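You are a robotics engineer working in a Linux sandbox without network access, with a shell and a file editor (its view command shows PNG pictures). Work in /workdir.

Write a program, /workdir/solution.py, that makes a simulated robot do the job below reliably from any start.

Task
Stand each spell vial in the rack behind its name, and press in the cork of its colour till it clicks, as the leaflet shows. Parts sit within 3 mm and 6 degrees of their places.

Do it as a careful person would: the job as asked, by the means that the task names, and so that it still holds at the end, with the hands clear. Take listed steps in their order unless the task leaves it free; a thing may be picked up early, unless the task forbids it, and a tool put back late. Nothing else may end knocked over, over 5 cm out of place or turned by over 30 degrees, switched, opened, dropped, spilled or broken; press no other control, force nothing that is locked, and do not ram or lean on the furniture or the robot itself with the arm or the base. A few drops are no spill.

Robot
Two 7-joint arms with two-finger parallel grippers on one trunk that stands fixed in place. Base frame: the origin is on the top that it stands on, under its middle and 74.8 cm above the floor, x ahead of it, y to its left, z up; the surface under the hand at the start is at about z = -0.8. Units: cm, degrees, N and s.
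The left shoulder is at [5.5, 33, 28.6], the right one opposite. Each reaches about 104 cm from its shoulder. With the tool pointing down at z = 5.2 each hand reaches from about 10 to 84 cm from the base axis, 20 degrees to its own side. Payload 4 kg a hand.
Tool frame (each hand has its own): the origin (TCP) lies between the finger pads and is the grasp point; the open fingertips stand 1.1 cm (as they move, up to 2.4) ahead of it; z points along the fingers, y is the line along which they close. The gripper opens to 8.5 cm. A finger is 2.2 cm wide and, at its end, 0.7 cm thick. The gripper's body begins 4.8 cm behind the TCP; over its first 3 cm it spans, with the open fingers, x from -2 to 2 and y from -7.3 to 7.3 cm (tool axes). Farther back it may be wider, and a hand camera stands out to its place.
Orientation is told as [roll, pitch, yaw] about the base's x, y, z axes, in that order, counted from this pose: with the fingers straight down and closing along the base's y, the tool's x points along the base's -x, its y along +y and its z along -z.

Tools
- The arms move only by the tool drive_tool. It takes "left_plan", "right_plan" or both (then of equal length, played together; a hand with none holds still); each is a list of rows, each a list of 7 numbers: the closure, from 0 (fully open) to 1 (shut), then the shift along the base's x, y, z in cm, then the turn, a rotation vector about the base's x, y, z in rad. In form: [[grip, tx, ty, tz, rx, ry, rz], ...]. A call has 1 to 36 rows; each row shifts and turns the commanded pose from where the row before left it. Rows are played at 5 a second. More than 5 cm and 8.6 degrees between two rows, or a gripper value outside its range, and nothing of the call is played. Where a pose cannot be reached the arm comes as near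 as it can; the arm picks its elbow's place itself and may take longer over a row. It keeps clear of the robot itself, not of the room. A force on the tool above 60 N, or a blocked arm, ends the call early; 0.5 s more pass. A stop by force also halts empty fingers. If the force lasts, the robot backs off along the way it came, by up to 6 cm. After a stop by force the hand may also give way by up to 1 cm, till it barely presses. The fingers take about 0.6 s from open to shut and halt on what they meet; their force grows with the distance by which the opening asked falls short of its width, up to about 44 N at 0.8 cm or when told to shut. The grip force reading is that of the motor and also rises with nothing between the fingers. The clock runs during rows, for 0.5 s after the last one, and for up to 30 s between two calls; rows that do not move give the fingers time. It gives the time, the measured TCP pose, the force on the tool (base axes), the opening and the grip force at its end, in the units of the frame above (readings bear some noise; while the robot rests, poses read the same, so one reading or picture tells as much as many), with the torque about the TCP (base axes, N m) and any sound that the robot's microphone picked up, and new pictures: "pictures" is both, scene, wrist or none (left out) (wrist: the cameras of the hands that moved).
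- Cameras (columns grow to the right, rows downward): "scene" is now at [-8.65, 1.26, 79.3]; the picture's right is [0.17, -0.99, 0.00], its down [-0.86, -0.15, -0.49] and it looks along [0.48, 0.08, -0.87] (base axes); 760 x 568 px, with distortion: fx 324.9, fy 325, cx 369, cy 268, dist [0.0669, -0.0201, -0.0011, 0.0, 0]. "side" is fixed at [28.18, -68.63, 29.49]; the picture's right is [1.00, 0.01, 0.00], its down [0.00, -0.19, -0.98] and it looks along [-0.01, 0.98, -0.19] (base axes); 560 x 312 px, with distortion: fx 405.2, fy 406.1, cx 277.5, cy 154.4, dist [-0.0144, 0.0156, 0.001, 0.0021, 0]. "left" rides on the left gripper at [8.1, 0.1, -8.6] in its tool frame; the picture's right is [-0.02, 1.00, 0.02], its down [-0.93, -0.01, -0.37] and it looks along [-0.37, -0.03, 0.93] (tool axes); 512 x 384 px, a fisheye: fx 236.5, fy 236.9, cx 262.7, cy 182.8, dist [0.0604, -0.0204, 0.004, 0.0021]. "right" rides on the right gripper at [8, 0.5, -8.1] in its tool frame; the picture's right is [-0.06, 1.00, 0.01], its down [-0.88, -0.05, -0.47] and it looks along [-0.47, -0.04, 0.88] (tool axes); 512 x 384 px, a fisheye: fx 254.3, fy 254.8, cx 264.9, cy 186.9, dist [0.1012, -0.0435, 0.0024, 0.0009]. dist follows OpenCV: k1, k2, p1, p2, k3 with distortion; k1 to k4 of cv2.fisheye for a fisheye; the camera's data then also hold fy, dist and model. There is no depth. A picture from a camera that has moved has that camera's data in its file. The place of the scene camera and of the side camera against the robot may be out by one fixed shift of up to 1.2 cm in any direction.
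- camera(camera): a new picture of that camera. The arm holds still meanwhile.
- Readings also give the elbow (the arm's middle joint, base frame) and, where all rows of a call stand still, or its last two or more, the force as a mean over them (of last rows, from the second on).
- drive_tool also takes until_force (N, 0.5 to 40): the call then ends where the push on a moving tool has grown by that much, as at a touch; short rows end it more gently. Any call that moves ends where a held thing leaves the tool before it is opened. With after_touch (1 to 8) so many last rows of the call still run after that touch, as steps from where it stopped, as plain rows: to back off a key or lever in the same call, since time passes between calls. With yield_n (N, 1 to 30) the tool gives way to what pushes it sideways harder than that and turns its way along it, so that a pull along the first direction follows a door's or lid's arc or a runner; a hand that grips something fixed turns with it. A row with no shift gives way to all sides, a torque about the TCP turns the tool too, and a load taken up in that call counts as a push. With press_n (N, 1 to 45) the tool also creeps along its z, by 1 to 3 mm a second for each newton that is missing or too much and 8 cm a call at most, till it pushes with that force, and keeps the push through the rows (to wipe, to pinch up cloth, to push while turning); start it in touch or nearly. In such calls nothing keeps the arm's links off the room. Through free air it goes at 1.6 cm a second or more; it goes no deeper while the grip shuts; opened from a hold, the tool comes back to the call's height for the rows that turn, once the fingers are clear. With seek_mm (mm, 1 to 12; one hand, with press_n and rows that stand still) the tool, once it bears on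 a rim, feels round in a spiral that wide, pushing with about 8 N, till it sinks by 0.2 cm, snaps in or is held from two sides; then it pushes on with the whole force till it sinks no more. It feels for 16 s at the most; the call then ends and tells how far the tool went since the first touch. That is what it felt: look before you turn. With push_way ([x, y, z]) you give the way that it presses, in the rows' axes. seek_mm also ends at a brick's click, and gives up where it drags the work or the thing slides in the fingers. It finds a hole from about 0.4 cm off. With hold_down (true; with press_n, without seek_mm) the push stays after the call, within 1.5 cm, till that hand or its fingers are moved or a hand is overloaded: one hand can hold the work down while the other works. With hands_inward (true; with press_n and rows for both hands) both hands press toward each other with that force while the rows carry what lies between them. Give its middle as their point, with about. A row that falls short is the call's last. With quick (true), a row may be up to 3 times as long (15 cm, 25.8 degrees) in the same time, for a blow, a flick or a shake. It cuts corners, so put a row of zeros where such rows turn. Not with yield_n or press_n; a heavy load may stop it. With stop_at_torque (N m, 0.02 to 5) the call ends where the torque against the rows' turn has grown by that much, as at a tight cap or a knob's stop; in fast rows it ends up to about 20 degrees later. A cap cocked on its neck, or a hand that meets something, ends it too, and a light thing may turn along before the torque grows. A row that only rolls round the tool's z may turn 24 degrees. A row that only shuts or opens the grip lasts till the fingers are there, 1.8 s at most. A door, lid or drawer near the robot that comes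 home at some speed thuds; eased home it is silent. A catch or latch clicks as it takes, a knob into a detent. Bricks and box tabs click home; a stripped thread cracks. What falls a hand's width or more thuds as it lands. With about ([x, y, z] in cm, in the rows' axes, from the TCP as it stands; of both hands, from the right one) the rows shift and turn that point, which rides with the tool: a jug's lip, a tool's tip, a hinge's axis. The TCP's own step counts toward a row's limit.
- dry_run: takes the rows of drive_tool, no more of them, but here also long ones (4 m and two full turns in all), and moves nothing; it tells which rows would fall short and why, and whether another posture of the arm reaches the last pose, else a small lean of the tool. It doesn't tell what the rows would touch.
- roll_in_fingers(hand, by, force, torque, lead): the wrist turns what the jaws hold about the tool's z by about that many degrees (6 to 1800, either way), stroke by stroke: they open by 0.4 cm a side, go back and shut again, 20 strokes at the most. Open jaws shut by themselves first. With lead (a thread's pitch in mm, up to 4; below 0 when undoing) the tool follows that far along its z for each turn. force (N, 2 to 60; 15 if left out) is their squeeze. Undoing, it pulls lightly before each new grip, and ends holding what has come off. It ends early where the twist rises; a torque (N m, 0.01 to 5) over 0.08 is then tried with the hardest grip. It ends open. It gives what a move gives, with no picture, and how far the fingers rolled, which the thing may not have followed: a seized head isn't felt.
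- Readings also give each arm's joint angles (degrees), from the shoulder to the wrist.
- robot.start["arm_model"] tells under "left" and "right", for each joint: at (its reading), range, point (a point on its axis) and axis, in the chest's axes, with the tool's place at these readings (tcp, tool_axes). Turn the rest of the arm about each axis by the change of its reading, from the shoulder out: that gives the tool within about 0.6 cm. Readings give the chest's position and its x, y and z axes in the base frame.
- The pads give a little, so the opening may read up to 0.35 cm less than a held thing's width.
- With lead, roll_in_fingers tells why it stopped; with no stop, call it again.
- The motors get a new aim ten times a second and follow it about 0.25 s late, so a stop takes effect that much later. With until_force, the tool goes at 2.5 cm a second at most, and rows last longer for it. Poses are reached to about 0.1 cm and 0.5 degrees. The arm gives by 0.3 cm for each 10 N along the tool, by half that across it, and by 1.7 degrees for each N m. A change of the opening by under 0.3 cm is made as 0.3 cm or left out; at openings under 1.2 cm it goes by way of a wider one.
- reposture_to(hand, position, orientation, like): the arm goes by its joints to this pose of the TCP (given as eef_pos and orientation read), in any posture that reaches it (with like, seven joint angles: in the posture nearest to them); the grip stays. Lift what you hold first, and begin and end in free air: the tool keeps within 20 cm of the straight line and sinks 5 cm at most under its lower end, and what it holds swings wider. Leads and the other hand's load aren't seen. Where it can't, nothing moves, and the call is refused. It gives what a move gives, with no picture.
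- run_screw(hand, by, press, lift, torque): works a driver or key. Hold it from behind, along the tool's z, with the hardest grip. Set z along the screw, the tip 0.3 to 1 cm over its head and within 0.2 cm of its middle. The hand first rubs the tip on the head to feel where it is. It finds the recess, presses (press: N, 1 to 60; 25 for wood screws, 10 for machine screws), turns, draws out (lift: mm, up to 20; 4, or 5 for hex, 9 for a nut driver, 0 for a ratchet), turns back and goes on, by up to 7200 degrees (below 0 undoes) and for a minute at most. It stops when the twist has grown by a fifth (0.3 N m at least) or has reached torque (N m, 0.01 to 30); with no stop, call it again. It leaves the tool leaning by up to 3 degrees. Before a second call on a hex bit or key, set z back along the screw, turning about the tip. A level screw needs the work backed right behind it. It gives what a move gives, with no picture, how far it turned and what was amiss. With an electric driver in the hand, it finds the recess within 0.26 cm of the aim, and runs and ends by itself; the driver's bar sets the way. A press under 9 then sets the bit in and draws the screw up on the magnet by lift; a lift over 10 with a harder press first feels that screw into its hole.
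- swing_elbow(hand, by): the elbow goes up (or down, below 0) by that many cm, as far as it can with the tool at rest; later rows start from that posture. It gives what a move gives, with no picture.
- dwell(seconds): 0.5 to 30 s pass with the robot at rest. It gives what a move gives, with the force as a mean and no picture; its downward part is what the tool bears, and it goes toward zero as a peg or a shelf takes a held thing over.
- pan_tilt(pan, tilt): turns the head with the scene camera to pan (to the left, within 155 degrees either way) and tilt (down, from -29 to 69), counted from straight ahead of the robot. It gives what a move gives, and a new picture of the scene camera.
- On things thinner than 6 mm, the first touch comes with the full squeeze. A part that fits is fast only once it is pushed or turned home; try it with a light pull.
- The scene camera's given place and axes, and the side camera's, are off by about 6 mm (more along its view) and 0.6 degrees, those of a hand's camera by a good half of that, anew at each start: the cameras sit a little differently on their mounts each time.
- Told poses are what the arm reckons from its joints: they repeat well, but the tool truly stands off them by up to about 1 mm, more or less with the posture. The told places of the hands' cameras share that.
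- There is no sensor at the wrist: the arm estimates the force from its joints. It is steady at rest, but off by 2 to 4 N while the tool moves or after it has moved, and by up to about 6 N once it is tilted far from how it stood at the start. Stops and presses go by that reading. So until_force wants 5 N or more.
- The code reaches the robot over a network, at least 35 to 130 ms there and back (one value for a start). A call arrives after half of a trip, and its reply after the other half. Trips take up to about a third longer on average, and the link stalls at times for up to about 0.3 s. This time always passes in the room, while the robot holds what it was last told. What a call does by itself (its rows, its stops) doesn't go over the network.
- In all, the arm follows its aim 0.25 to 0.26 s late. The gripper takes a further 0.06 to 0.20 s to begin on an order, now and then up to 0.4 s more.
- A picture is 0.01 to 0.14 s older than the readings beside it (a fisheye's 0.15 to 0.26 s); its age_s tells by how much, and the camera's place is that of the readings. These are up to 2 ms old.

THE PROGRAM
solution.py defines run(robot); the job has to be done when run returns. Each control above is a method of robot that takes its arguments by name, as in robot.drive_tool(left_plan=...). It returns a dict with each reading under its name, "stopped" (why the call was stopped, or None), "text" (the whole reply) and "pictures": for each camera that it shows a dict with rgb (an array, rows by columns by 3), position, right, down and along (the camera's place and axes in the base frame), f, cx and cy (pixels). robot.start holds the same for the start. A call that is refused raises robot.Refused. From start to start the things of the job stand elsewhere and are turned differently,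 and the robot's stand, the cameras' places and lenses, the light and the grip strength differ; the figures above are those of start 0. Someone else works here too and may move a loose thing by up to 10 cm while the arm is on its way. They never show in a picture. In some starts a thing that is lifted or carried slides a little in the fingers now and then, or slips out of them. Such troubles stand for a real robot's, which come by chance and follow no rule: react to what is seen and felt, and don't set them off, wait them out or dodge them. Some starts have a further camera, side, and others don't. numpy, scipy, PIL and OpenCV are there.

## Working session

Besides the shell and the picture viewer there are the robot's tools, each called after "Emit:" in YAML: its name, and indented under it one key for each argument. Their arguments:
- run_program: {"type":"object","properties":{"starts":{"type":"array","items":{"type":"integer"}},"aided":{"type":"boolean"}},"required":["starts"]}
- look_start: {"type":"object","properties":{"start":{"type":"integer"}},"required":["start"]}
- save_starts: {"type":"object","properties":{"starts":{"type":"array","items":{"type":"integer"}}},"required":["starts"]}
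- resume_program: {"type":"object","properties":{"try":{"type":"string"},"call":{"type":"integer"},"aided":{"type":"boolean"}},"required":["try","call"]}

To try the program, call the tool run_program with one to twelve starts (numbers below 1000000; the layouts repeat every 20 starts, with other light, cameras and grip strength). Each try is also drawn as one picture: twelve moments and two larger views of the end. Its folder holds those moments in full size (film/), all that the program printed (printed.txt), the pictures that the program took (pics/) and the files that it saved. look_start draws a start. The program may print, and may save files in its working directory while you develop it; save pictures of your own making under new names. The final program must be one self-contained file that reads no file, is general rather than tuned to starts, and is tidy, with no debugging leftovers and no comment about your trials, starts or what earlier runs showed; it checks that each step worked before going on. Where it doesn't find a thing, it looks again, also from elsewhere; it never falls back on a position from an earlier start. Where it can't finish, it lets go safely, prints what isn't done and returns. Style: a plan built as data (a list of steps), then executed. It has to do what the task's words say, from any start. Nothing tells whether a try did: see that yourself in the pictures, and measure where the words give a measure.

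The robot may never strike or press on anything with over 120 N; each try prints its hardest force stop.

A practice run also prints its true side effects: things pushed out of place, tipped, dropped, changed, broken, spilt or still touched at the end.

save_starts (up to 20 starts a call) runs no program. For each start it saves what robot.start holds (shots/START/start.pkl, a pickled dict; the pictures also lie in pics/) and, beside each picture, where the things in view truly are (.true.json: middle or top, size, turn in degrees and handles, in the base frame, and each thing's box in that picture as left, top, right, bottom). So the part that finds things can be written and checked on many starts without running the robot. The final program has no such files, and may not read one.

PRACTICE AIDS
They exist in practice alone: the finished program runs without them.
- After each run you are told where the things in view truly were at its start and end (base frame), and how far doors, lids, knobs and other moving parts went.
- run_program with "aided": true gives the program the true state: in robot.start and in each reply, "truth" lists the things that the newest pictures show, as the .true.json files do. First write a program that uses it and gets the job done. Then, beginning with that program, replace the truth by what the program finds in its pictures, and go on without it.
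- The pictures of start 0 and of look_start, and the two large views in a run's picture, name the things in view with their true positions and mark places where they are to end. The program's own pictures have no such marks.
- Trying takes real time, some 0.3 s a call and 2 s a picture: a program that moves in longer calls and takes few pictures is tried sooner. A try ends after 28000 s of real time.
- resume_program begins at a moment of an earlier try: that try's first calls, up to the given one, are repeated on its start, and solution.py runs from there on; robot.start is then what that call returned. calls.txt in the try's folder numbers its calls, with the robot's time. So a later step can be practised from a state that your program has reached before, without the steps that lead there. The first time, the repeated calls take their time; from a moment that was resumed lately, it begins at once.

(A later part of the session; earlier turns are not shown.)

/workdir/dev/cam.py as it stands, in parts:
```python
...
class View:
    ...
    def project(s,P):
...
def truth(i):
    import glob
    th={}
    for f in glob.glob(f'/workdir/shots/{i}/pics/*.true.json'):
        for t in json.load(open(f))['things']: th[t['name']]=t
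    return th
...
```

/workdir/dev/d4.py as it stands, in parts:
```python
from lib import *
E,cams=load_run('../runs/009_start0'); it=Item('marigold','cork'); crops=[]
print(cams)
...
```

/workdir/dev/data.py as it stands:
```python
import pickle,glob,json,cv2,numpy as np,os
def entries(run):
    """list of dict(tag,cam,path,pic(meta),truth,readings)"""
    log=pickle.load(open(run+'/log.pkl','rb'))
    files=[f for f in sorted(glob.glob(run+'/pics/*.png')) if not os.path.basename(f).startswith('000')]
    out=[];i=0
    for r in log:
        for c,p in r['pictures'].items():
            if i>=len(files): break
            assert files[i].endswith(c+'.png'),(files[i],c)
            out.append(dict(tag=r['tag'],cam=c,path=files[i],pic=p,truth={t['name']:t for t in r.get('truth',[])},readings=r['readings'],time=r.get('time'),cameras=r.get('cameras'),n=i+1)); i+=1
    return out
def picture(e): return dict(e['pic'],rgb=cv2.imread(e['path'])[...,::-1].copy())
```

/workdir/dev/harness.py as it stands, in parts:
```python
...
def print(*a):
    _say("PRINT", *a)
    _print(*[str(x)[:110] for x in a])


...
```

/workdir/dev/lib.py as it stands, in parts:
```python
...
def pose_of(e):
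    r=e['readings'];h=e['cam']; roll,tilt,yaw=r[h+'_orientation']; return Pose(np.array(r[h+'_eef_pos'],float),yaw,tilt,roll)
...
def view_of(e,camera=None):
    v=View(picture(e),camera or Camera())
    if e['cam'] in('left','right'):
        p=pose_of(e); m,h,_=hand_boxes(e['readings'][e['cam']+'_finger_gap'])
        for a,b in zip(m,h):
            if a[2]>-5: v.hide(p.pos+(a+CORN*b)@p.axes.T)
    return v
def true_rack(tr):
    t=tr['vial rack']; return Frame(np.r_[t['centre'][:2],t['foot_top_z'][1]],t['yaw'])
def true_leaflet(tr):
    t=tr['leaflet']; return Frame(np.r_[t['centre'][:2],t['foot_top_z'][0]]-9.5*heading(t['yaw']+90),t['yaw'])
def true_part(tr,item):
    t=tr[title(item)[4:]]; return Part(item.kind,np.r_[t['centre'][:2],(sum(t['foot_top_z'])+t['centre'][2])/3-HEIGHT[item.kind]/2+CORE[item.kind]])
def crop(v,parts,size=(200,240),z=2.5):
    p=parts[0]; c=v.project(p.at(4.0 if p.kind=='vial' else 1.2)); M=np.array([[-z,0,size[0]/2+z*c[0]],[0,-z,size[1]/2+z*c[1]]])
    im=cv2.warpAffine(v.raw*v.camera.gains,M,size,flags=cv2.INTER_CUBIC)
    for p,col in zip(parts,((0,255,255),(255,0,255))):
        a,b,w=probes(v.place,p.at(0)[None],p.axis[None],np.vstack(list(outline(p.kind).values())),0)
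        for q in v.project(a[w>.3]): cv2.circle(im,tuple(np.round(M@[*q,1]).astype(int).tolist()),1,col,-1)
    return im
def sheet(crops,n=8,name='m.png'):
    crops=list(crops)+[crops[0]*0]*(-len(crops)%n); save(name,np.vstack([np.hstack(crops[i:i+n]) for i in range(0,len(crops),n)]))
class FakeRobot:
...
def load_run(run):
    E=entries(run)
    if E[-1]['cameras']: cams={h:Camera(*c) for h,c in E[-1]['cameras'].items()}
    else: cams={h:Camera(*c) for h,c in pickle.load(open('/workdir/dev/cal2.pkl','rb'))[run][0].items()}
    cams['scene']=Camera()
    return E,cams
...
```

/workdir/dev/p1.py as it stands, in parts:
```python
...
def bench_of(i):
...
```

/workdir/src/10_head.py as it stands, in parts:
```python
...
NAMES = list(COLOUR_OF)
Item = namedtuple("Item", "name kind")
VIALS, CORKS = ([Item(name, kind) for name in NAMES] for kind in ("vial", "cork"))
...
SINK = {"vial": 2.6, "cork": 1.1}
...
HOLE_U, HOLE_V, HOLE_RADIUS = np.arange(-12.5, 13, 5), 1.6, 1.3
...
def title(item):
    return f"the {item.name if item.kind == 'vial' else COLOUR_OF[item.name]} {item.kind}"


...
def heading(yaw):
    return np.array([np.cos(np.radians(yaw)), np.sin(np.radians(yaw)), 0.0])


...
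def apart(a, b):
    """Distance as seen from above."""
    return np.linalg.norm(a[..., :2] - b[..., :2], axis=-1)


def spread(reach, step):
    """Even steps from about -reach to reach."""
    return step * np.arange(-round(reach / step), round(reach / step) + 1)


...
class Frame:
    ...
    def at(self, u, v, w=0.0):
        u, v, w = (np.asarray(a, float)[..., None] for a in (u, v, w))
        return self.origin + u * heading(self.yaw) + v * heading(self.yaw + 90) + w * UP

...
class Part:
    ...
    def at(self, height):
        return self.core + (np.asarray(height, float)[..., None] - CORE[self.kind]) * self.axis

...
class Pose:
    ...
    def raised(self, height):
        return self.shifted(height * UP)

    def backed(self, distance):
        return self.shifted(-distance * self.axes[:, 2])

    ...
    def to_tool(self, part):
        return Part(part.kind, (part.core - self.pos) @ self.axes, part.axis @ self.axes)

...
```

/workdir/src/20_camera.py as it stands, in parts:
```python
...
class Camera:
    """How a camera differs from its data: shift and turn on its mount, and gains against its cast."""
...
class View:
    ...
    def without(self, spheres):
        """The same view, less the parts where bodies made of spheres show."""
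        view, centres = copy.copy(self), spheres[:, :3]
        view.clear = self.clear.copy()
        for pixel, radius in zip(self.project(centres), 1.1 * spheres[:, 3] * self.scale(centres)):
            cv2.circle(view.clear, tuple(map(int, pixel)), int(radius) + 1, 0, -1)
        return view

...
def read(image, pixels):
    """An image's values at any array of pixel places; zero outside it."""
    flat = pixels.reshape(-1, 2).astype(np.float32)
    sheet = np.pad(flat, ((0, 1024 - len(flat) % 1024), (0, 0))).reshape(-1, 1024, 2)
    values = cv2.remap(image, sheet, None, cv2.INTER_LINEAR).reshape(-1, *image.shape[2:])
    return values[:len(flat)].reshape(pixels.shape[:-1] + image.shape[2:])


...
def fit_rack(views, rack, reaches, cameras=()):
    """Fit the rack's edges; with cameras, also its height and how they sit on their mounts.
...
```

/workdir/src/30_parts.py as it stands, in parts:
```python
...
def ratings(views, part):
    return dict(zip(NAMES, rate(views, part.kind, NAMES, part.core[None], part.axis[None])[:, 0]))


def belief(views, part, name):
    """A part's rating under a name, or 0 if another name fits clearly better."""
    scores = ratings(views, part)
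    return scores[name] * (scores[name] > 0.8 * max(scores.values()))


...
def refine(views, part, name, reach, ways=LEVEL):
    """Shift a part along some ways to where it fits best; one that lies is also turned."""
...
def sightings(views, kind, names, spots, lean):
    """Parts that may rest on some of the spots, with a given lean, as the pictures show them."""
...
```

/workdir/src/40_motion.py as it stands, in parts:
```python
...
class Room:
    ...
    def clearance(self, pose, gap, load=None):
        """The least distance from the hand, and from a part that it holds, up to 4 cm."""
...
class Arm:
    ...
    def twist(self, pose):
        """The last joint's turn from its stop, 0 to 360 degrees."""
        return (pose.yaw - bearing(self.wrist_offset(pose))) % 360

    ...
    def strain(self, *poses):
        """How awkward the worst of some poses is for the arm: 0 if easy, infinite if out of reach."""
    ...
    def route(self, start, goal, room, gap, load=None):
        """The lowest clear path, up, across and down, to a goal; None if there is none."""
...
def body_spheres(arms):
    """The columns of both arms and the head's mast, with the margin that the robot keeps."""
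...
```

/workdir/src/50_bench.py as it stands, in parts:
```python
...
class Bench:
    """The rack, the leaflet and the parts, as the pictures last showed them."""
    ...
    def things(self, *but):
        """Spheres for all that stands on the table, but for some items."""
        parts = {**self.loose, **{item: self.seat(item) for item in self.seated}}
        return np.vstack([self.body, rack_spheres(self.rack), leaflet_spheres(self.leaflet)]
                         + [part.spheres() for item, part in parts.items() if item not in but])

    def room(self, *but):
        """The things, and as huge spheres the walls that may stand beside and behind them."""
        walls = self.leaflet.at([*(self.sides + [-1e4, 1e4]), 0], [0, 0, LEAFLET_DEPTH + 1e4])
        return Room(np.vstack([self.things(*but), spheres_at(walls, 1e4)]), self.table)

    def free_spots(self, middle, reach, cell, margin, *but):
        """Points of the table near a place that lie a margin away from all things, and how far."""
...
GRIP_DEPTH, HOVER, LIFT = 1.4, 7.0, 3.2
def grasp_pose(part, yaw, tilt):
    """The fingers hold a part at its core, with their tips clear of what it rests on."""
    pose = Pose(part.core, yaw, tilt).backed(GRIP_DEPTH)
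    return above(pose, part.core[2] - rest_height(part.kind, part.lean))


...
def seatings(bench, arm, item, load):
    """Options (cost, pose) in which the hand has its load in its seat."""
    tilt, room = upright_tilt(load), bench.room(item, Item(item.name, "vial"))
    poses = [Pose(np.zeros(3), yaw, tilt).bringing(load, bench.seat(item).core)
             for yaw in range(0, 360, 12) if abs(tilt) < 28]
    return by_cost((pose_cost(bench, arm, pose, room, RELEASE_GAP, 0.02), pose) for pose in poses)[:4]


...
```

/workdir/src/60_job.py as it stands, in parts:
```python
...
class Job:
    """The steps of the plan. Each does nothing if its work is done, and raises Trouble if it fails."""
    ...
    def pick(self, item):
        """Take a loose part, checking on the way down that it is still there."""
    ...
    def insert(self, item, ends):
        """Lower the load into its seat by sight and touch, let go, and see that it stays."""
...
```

View /workdir/pics/m.png

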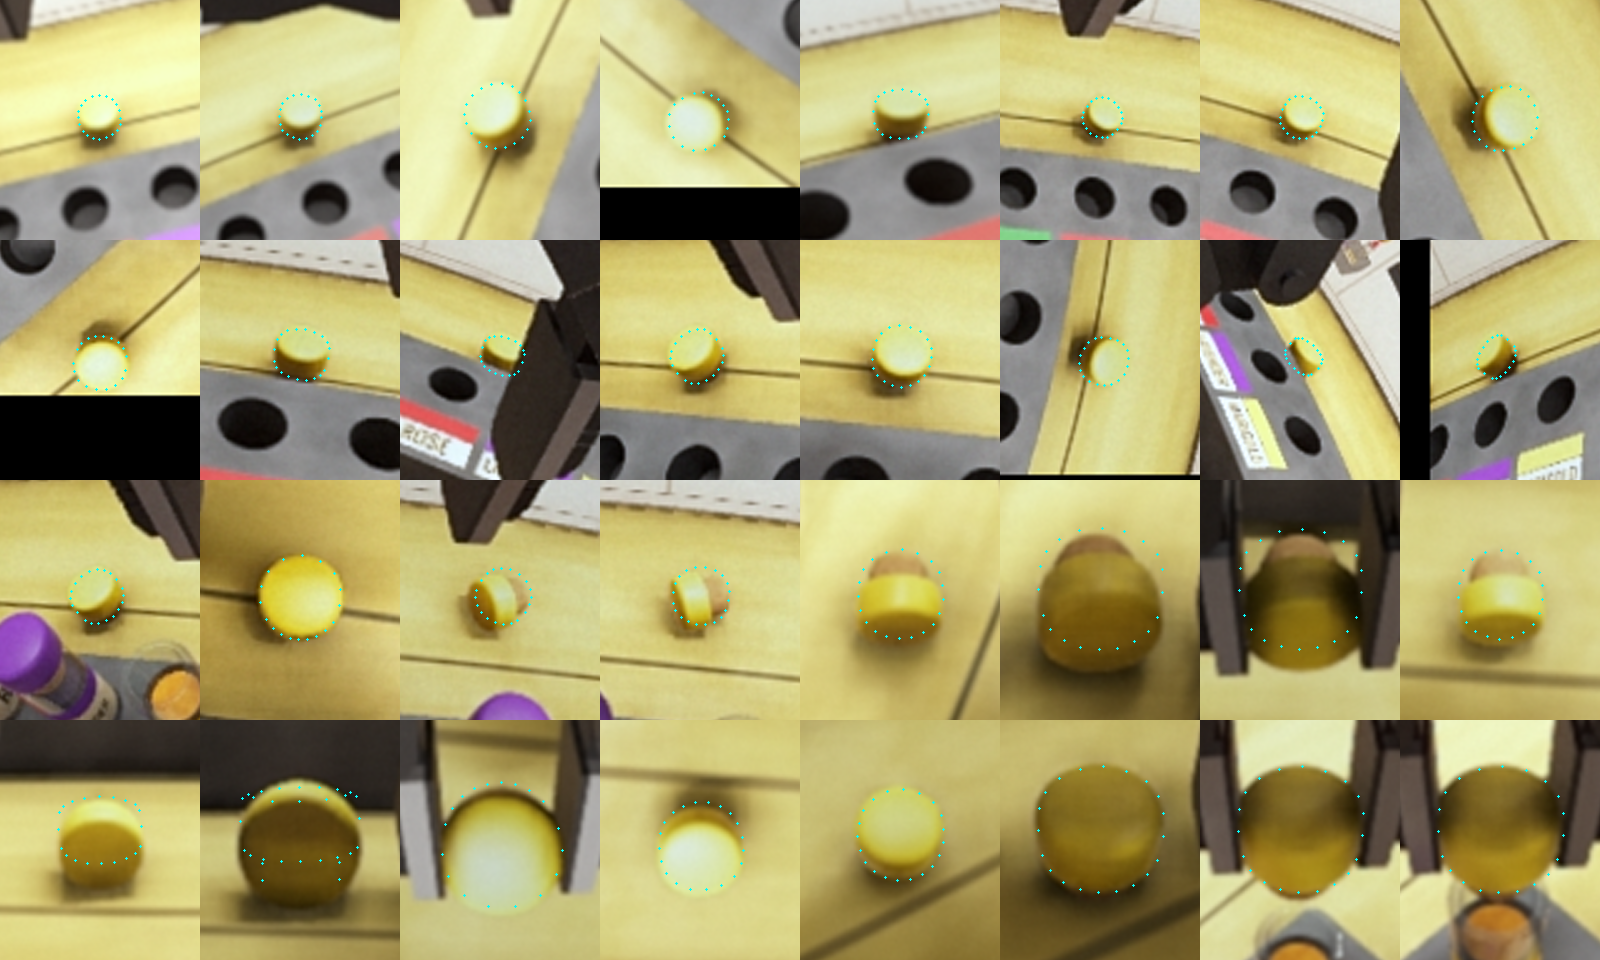

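Emit:
save_starts:
  starts: [40,41,42,43,44,45,46,47,48,49,50,51,52,53,54,55,56,57,58,59]

```text
shots/40: start.pkl, pics/000_scene.true.json, pics/000_right.true.json, pics/000_left.true.json, pics/000_side.true.json
shots/41: start.pkl, pics/000_scene.true.json, pics/000_right.true.json, pics/000_left.true.json, pics/000_side.true.json
shots/42: start.pkl, pics/000_scene.true.json, pics/000_right.true.json, pics/000_left.true.json, pics/000_side.true.json
shots/43: start.pkl, pics/000_scene.true.json, pics/000_right.true.json, pics/000_left.true.json, pics/000_side.true.json
shots/44: start.pkl, pics/000_scene.true.json, pics/000_right.true.json, pics/000_left.true.json, pics/000_side.true.json
shots/45: start.pkl, pics/000_scene.true.json, pics/000_right.true.json, pics/000_left.true.json, pics/000_side.true.json
shots/46: start.pkl, pics/000_scene.true.json, pics/000_right.true.json, pics/000_left.true.json, pics/000_side.true.json
shots/47: start.pkl, pics/000_scene.true.json, pics/000_right.true.json, pics/000_left.true.json, pics/000_side.true.json
shots/48: start.pkl, pics/000_scene.true.json, pics/000_right.true.json, pics/000_left.true.json, pics/000_side.true.json
shots/49: start.pkl, pics/000_scene.true.json, pics/000_right.true.json, pics/000_left.true.json, pics/000_side.true.json
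shots/50: start.pkl, pics/000_scene.true.json, pics/000_right.true.json, pics/000_left.true.json, pics/000_side.true.json
shots/51: start.pkl, pics/000_scene.true.json, pics/000_right.true.json, pics/000_left.true.json, pics/000_side.true.json
shots/52: start.pkl, pics/000_scene.true.json, pics/000_right.true.json, pics/000_left.true.json, pics/000_side.true.json
shots/53: start.pkl, pics/000_scene.true.json, pics/000_right.true.json, pics/000_left.true.json, pics/000_side.true.json
shots/54: start.pkl, pics/000_scene.true.json, pics/000_right.true.json, pics/000_left.true.json, pics/000_side.true.json
shots/55: start.pkl, pics/000_scene.true.json, pics/000_right.true.json, pics/000_left.true.json, pics/000_side.true.json
shots/56: start.pkl, pics/000_scene.true.json, pics/000_right.true.json, pics/000_left.true.json, pics/000_side.true.json
shots/57: start.pkl, pics/000_scene.true.json, pics/000_right.true.json, pics/000_left.true.json, pics/000_side.true.json
shots/58: start.pkl, pics/000_scene.true.json, pics/000_right.true.json, pics/000_left.true.json, pics/000_side.true.json
shots/59: start.pkl, pics/000_scene.true.json, pics/000_right.true.json, pics/000_left.true.json, pics/000_side.true.json
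```

```bash
cd /workdir/dev && cut -c1-250 ../runs/009_start4/trace.txt | grep -v "confirm\|load\|touch\|seated\|snap" | sed 's/np.float64//g'| head -50; cat > d5.py <<'EOF'
from lib import *
import cam
crops=[]
for i in range(60):
    st=FakeRobot(i).start; tr=cam.truth(i); v=View(st['pictures']['scene'],Camera())
    if 'vial rack' not in tr: tr={**cam.truth(i%20),**tr}
    r=true_rack(tr); im=read(v.raw,v.project(r.at(*np.meshgrid(spread(30,.38),-spread(19,.38)-4))))
    im=np.ascontiguousarray(im); cv2.putText(im,str(i),(2,14),0,.5,(0,255,255),1); crops.append(im)
sheet(crops,10)
EOF
python3 d5.py
```

```text
   2.1    fold right (0.0, 85.0, 108.0) [ 41.  -0.   1.  85.  -0. 108. 130.]
   6.2    fold right (0.0, 12.0, 110.0) [ 40.   0.  -0.  12.   0. 110. 130.]
  21.1    fold left (0.0, 85.0, 108.0) [ 24.   1. -17.  84.   0. 108. 130.]
  25.1    fold left (0.0, 12.0, 110.0) [ 24.   0. -17.  12.   0. 110. 130.]
  32.7    fold right (15.0, 85.0, 80.0) [ 60.  15.  -3.  85.   1.  80. 129.]
  56.5    fold right (0.0, 85.0, 108.0) [ 49.  -0.   9.  85.   0. 108. 130.]
  60.6    fold right (0.0, 12.0, 110.0) [ 47.   0.   6.  12.   1. 110. 130.]
  64.6    fold left (15.0, 85.0, 80.0) [ 49.  15.  -5.  85.   1.  80. 129.]
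  83.7 learn Frame(origin=array([26.91801558,  6.28531929,  2.93207422]), yaw=(-92.40304737089326)) true ([26.9, 6.2, 1.1], -92.0, [-0.7, 2.9]) sides [-38.  46.] 10 views 8.1s
  83.7     90/0.1 94/0.1 85/0.1 93/0.1 102/0.1 97/0.2 103/0.1 121/0.1 86/0.1 99/0.0 106/0.1 86/0.1
 102.6    fold left (0.0, 85.0, 108.0) [ 43.   0.   3.  85.   0. 108. 130.]
 106.6    fold left (0.0, 12.0, 110.0) [ 41.   0.   2.  11.  -1. 111. 130.]
 110.7    fold right (15.0, 85.0, 80.0) [ 58.  15.  -5.  85.   1.  80. 129.]
 122.8 picked salt vial right [ 6.1 21.9  9. ] 48 -25 gap 2.49 q [ 98.  39.  -5. 102.  47.  32.  88.]
 122.8 PRINT fit: no arm has a clear way there
 148.5 picked salt vial right [ 1.9 15.7  9.2] 0 0 gap 2.49 q [ 70.  46. -42.  94.  36.  55.  56.]
 166.8    fold right (0.0, 85.0, 108.0) [ 35.   0.  -5.  85.   0. 108. 130.]
 170.8    fold right (0.0, 12.0, 110.0) [ 35.   1.  -7.  11.   2. 111. 130.]
 174.8    fold left (15.0, 85.0, 80.0) [ 48.  15.  -5.  85.   2.  80. 128.]
 186.5 picked ash vial left [ 27.9 -22.8   9.2] 0 0 gap 2.49 q [ 67.  51.  -3.  68.   2.  61. 110.]
 213.7 picked sage vial left [14.8 31.6  8.8] -176 -42 gap 2.49 q [ 28.  40.  40. 136. -22.  57.  29.]
 238.2    fold left (0.0, 85.0, 108.0) [ 52.  -0.  12.  85.  -0. 108. 130.]
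 242.2    fold left (0.0, 12.0, 110.0) [ 49.   0.  10.  11.  -0. 111. 130.]
 246.3    fold right (15.0, 85.0, 80.0) [ 60.  15.  -2.  85.   0.  80. 129.]
 258.6 picked sage vial right [8.1 9.7 9.1] -56 0 gap 2.49 q [ 87.  32.  -0. 108.  -0.  40.  37.]
 278.1    fold right (0.0, 85.0, 108.0) [ 39.  -0.  -1.  85.   0. 108. 130.]
 282.2    fold right (0.0, 12.0, 110.0) [ 38.   1.  -2.  10.  -0. 112. 130.]
 286.2    fold left (15.0, 85.0, 80.0) [ 52.  15.   0.  85.   0.  80. 130.]
 297.6 picked rose vial left [ 18.8 -16.3   9.2] 0 0 gap 2.49 q [ 73.  40.  -3.  90.   3.  50. 102.]
 316.6    fold left (0.0, 85.0, 108.0) [ 52.  -0.  11.  85.   0. 108. 130.]
 320.6    fold left (0.0, 12.0, 110.0) [ 49.  -0.   8.  12.   1. 110. 130.]
 324.7    fold right (15.0, 85.0, 80.0) [ 59.  15.  -4.  85.   1.  80. 129.]
 336.4 picked lavender vial right [28.2 26.7  9.2] 8 0 gap 2.49 q [ 68.  56.  -3.  57.   3.  67. 117.]
 361.4 picked marigold vial right [ 38.2 -15.8   9.1] -8 0 gap 2.49 q [ 31.  27.   4. 120.  -3.  34. 147.]
 403.5 picked salt cork right [16.   7.8  5.7] 0 0 gap 2.6 q [ 73.  36.  -4. 110.   4.  34. 100.]
 442.8 picked ash cork right [20.5 26.   5.7] -88 0 gap 2.55 q [ 84.  54.  17.  69. -16.  59.  26.]
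 473.5 MOVED green cork [11.4, -4.3, 0.5] -> [12.3, 2.4, 0.5] tilt 0 yaw -48.0 fit.f.pick.approach
 473.5 PRINT fit: the green cork is not where it was
 482.5 search sage cork 1.0s (array([12.4,  2.5,  1.1]), 0, 0, (0.92), 'err [0.09 0.07 0.03] tilt 0')
 495.4 picked sage cork right [13.1  2.4  5.5] 0 25 gap 2.6 q [ 42.  42. -26. 113.  -8.  40. 122.]
 533.2 picked rose cork right [13.5 16.9  5.7] 0 0 gap 2.6 q [ 72.  44. -16.  92.  15.  45.  86.]
 570.7 picked lavender cork right [37.2  4.2  5.7] 0 15 gap 2.55 q [ 31.  50. -22.  84.   6.  58. 129.]
 607.6 picked marigold cork right [36.  -4.   5.8] 16 0 gap 2.6 q [ 30.  38. -21. 110.  21.  36. 132.]
 642.4    fold right (0.0, 85.0, 108.0) [ 29.   0. -11.  85.   0. 108. 130.]
 646.4    fold right (0.0, 12.0, 110.0) [ 29.   1. -12.  11.   1. 110. 130.]
 646.4 PRINT All vials stand corked in the rack.
```

View /workdir/pics/m.png

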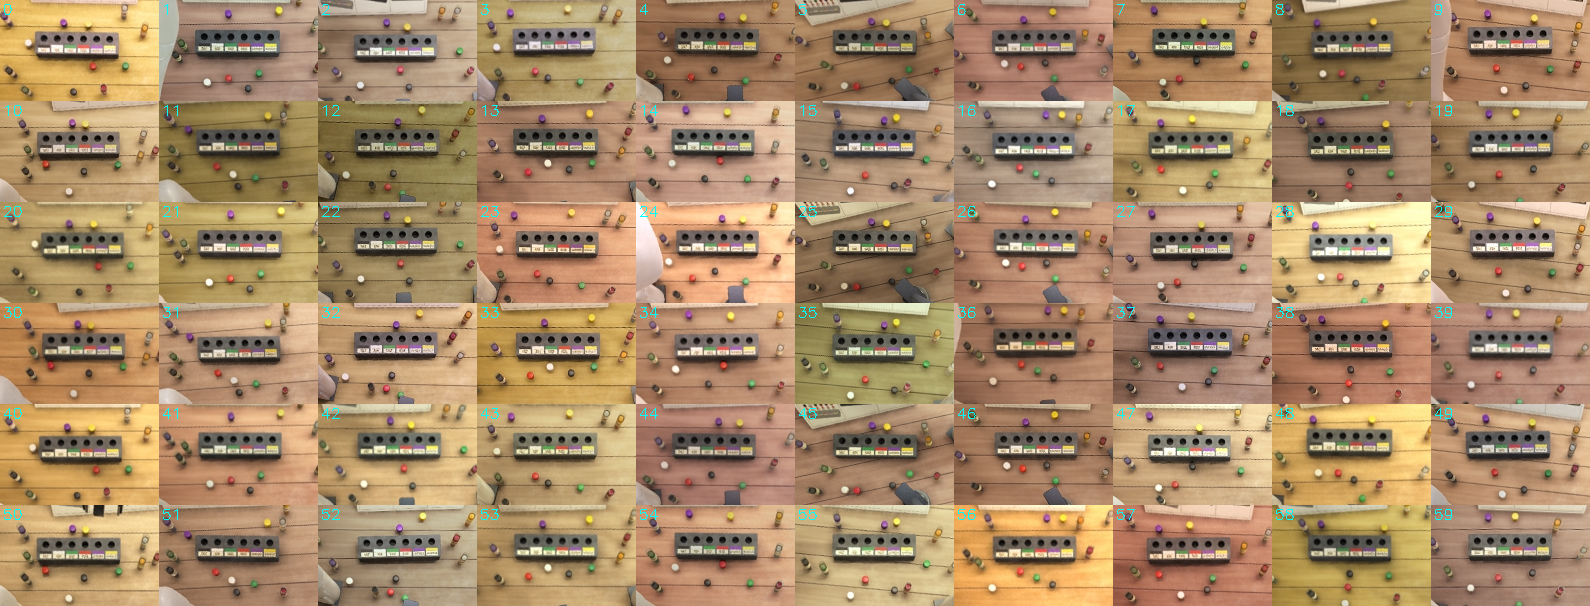

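```bash
cd /workdir/dev && cat > p4.py <<'EOF'
from p1 import *
job,b=bench_of(4); it=VIALS[0]; arm=job.arms[0]
g=grasp_pose(b.loose[it],48,-25); load=g.to_tool(b.loose.pop(it)); room=b.room()
print(g,arm.strain(g),arm.twist(g))
for h in (0,3.2,5,8,12,16,20): print(h,round(room.clearance(g.raised(h),2.5,load),2),round(arm.strain(g.raised(h)),2))
for c,e in seatings(b,arm,it,load):
    r=arm.route(g.raised(LIFT),e.raised(SINK['vial']+LIFT),room,0,load); print(c,e,arm.twist(e),r and [(p.pos.round().tolist(),round(p.yaw),round(room.clearance(p,2.5,load),1)) for p in r])
EOF
python3 p4.py | sed 's/np.float64//g'
cat > bench_mk.py <<'EOF'
# collects views + truth per run for the rating benchmark
from lib import *
def collect(run):
    E,cams=load_run(run); tr={}; [tr.update(e['truth']) for e in E[:11]]
    issurvey=lambda e:e['tag']=='survey' or 'look_at_rack' in e['tag'][0]
    V=[view_of(e,cams[e['cam']]) for e in E if issurvey(e)]
    rack,_=fit_rack(V,true_rack(tr),(.3,.15)); b=Bench(rack,true_leaflet(tr),BODY); b.hole_u=dict(zip(NAMES,HOLE_U)); H=[]
    for e in E:
        if e['cam']=='scene' or issurvey(e) or not e['tag'][1]: continue
        t,k=e['tag']; it=Item(*k) if k[0] in NAMES else Item(k[1],k[0])
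        t={'fit.f.pick.approach':'hover','fit.f.pick':'around','fit.insert.let_go':'done','press.approach':'done'}.get(t,t)
        x=e['truth'].get(title(it)[4:])
        if t in('hover','around','done') and x and x['tilt']<10:
            T=true_part(e['truth'],it)
            if apart(T.core,pose_of(e).backed({'hover':-8.4,'around':-1.4,'done':-7}[t]).pos)<2: H.append((t,it,T,e,cams[e['cam']]))
    return b,tr,V,H
BODY=body_spheres(Job(FakeRobot(0)).arms)
EOF
cat > b1.py <<'EOF'
import bench_mk,lib
from bench_mk import *
from collections import defaultdict
if os.environ.get('PATCH'): exec(os.environ['PATCH'],lib.__dict__)
R=defaultdict(list); S=defaultdict(list); ER=defaultdict(list)
for run in sum((sorted(glob.glob('../runs/'+a)) for a in sys.argv[1:]),[]):
    b,tr,V,H=collect(run); items=VIALS+CORKS
    spots,_=b.free_spots(b.rack.at(0,-10),42,.45,.8); W=[v.without(b.things()) for v in V]
    for kind in('vial','cork'):
        parts=sightings(W,kind,NAMES,spots,0); rs=[ratings(W,p) for p in parts]
        T={n:true_part(tr,Item(n,kind)) for n in NAMES if title(Item(n,kind))[4:] in tr}
        for n,t in T.items():
            own=[r[n] for p,r in zip(parts,rs) if apart(p.core,t.core)<.8]
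            false=[r[n] for p,r in zip(parts,rs) if all(apart(p.core,x.core)>.8 for x in T.values())]
            S[kind,n].append((max(own+[0]),max(false+[0])))
            if max(own+[0])<max(false+[.45])*1.25: print('  weak',run[-8:],n,kind,np.round(S[kind,n][-1],2))
    for t,it,T,e,c in H:
        v=view_of(e,c); p=refine([v],replace(T,core=T.core+([.4,-.3,0] if t=='hover' else 0)),it.name,1.2 if t=='hover' else .3); s=belief([v],p,it.name); P=pose_of(e)
        f=0
        if t!='done':
            for d in (5*heading(P.yaw+180),5*heading(P.yaw+130),5*heading(P.yaw+230)):
                if all(apart(np.array(x['centre']),T.core+d)>5 for x in e['truth'].values() if x['name']!=title(it)[4:]): f=max(f,belief([v],refine([v],replace(T,core=T.core+d),it.name,1.2 if t=='hover' else .3),it.name))
        R[it.kind,t,it.name].append((s,f)); ER[it.kind,t].append(apart(p.core,T.core))
        if s<.55 or ER[it.kind,t][-1]>.3 or f>.45: print('  odd',run[-8:],e['n'],t,*it,'%.2f f%.2f err %.2f'%(s,f,ER[it.kind,t][-1]))
for kind in('vial','cork'):
    print(kind,'survey      ',*['%s %d-%d f%d|'%(n[:3],100*min(a[a[:,0]>0,0]),100*np.median(a[:,0]),100*max(a[:,1])) for n in NAMES for a in [np.array(S[kind,n])]])
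    for t in('hover','around','done'): print(kind,'%-7s'%t,'%.2f'%np.percentile(ER[kind,t],90),*['%s %d-%d f%d|'%(n[:3],100*min(a[:,0]),100*np.median(a[:,0]),100*max(a[:,1])) for n in NAMES for a in [np.array(R[kind,t,n])]])
EOF
python3 b1.py '008*' '009*' > /tmp/a.txt &
PATCH='
def contrast(a,b):
    s=((np.sqrt(a+10)-np.sqrt(b+10))**2).sum(-1); return s/(s+1.3**2)
FAIR_SCORE.update(vial=.57,cork=.78)
' python3 b1.py '008*' '009*' > /tmp/b.txt; wait; cat /tmp/a.txt; echo; cat /tmp/b.txt
```

```text
Pose(pos=array([ 6.00409846, 21.8603068 ,  5.7688309 ]), yaw=48, tilt=-25, roll=0.0) 0.0 307.04421413188686
0 2.03 0.0
3.2 1.27 0.0
5 0.84 0.0
8 0.84 0.0
12 0.33 0.0
16 0.2 0.0
20 0.21 0.0
0.04 Pose(pos=array([28.34360347, 18.63654614,  6.7688309 ]), yaw=0, tilt=-25.0, roll=0.0) 280.18136610690453 None
0.28 Pose(pos=array([28.35653278, 18.51353195,  6.7688309 ]), yaw=12, tilt=-25.0, roll=0.0) 293.0992039443687 None
0.52 Pose(pos=array([28.39475564, 18.39589408,  6.7688309 ]), yaw=24, tilt=-25.0, roll=0.0) 306.78506797024977 None
0.8284332903686906 Pose(pos=array([28.45660153, 18.28877385,  6.7688309 ]), yaw=36, tilt=-25.0, roll=0.0) 321.24724662846495 None
  weak _start12 ash vial [0.97 0.79]
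  odd _start12 63 around sage cork 0.46 f0.00 err 0.05
  weak 8_start3 sage vial [0.54 0.29]
  odd 8_start6 36 hover marigold vial 0.51 f0.30 err 0.35
  odd 8_start7 12 hover salt vial 1.40 f0.53 err 0.03
  weak 9_start0 marigold cork [0.52 0.49]
  odd 9_start0 57 hover ash cork 1.04 f0.48 err 0.17
  odd 9_start0 117 hover marigold cork 0.49 f0.14 err 0.55
  odd 9_start4 27 around sage vial 0.72 f0.00 err 0.33
vial survey       sal 77-89 f46| ash 78-97 f79| sag 53-86 f31| ros 79-90 f31| lav 88-98 f31| mar 88-97 f43|
vial hover   0.16 sal 64-104 f53| ash 94-106 f38| sag 67-85 f28| ros 71-86 f22| lav 88-95 f15| mar 51-87 f29|
vial around  0.16 sal 88-112 f40| ash 83-94 f40| sag 67-86 f21| ros 69-98 f19| lav 80-98 f0| mar 75-96 f21|
vial done    0.12 sal 77-96 f0| ash 101-111 f0| sag 66-89 f0| ros 81-92 f0| lav 78-87 f0| mar 87-97 f0|
cork survey       sal 56-97 f54| ash 95-120 f55| sag 61-81 f1| ros 84-99 f4| lav 92-101 f7| mar 52-80 f52|
cork hover   0.15 sal 88-93 f0| ash 90-111 f48| sag 93-98 f0| ros 71-98 f6| lav 86-102 f0| mar 49-99 f13|
cork around  0.14 sal 70-79 f0| ash 69-101 f42| sag 46-99 f0| ros 73-93 f6| lav 82-95 f0| mar 91-98 f19|
cork done    0.12 sal 67-86 f0| ash 78-95 f0| sag 87-95 f0| ros 81-99 f0| lav 96-102 f0| mar 87-92 f0|

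  weak _start12 ash vial [1.07 0.93]
  odd _start12 63 around sage cork 0.43 f0.00 err 0.05
  weak 8_start3 sage vial [0.55 0.3 ]
  odd 8_start5 12 hover ash vial 1.20 f0.46 err 0.11
  odd 8_start6 12 hover ash vial 1.12 f0.52 err 0.09
  odd 8_start6 13 around ash vial 0.96 f0.46 err 0.10
  odd 8_start6 36 hover marigold vial 0.56 f0.35 err 0.36
  odd 8_start7 12 hover salt vial 1.41 f0.52 err 0.04
  weak 9_start0 salt cork [0.54 0.  ]
  weak 9_start0 marigold cork [0.56 0.52]
  odd 9_start0 57 hover ash cork 0.99 f0.53 err 0.17
vial survey       sal 77-92 f48| ash 90-107 f92| sag 54-89 f32| ros 80-92 f33| lav 92-100 f33| mar 92-102 f58|
vial hover   0.17 sal 61-101 f51| ash 101-114 f51| sag 70-85 f32| ros 72-87 f32| lav 87-97 f0| mar 56-93 f34|
vial around  0.17 sal 85-112 f41| ash 88-100 f46| sag 67-89 f28| ros 73-99 f22| lav 82-98 f0| mar 77-97 f26|
vial done    0.12 sal 70-92 f0| ash 104-116 f0| sag 73-87 f0| ros 81-92 f0| lav 78-87 f0| mar 88-98 f0|
cork survey       sal 54-94 f46| ash 96-116 f63| sag 63-83 f4| ros 84-98 f4| lav 89-102 f3| mar 55-89 f51|
cork hover   0.15 sal 82-88 f0| ash 88-107 f52| sag 93-97 f0| ros 68-98 f7| lav 85-99 f0| mar 63-99 f16|
cork around  0.19 sal 64-73 f0| ash 70-102 f43| sag 43-93 f0| ros 68-90 f7| lav 77-88 f0| mar 87-93 f23|
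cork done    0.13 sal 66-82 f0| ash 75-98 f0| sag 87-93 f0| ros 79-96 f0| lav 93-101 f0| mar 89-96 f0|
```

```bash
cd /workdir/dev && cat > b2.py <<'EOF'
from bench_mk import *
crops=[]
for run,n,kind in (('008_start12','ash','vial'),('009_start0','marigold','cork'),('009_start0','salt','cork'),('008_start3','sage','vial')):
    b,tr,V,H=collect('../runs/'+run); spots,_=b.free_spots(b.rack.at(0,-10),42,.45,.8); W=[v.without(b.things()) for v in V]
    parts=sightings(W,kind,NAMES,spots,0); T=[true_part(tr,Item(m,kind)) for m in NAMES]
    p=max((p for p in parts if all(apart(p.core,x.core)>.8 for x in T)),key=lambda p:ratings(W,p)[n]) if n in('ash','marigold') else T[NAMES.index(n)]
    print(run,p.core.round(1),[round(ratings([v],p)[n],2) for v in W]); crops+=[crop(v,[p],(160,200),2.5) for v in W]
sheet(crops,10)
EOF
python3 b2.py | sed 's/np.float64//g'
```

```text
008_start12 [12.3 23.6  4.4] [(0.0), (1.11), (0.0), (0.0), (0.0), (0.61), (0.44), (0.0), (0.16), (0.0)]
009_start0 [-3.3 -8.9  1. ] [(0.0), (0.0), (0.0), (0.0), (0.0), (0.0), (0.38), (0.0), (0.33), (0.0)]
009_start0 [18.8 13.3  1. ] [(0.0), (0.53), (0.64), (0.41), (0.0), (0.44), (0.56), (0.87), (0.24), (0.0)]
008_start3 [13.6 27.5  4.7] [(0.01), (0.35), (0.0), (0.0), (0.0), (0.37), (0.02), (0.0), (0.0), (0.0)]
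```

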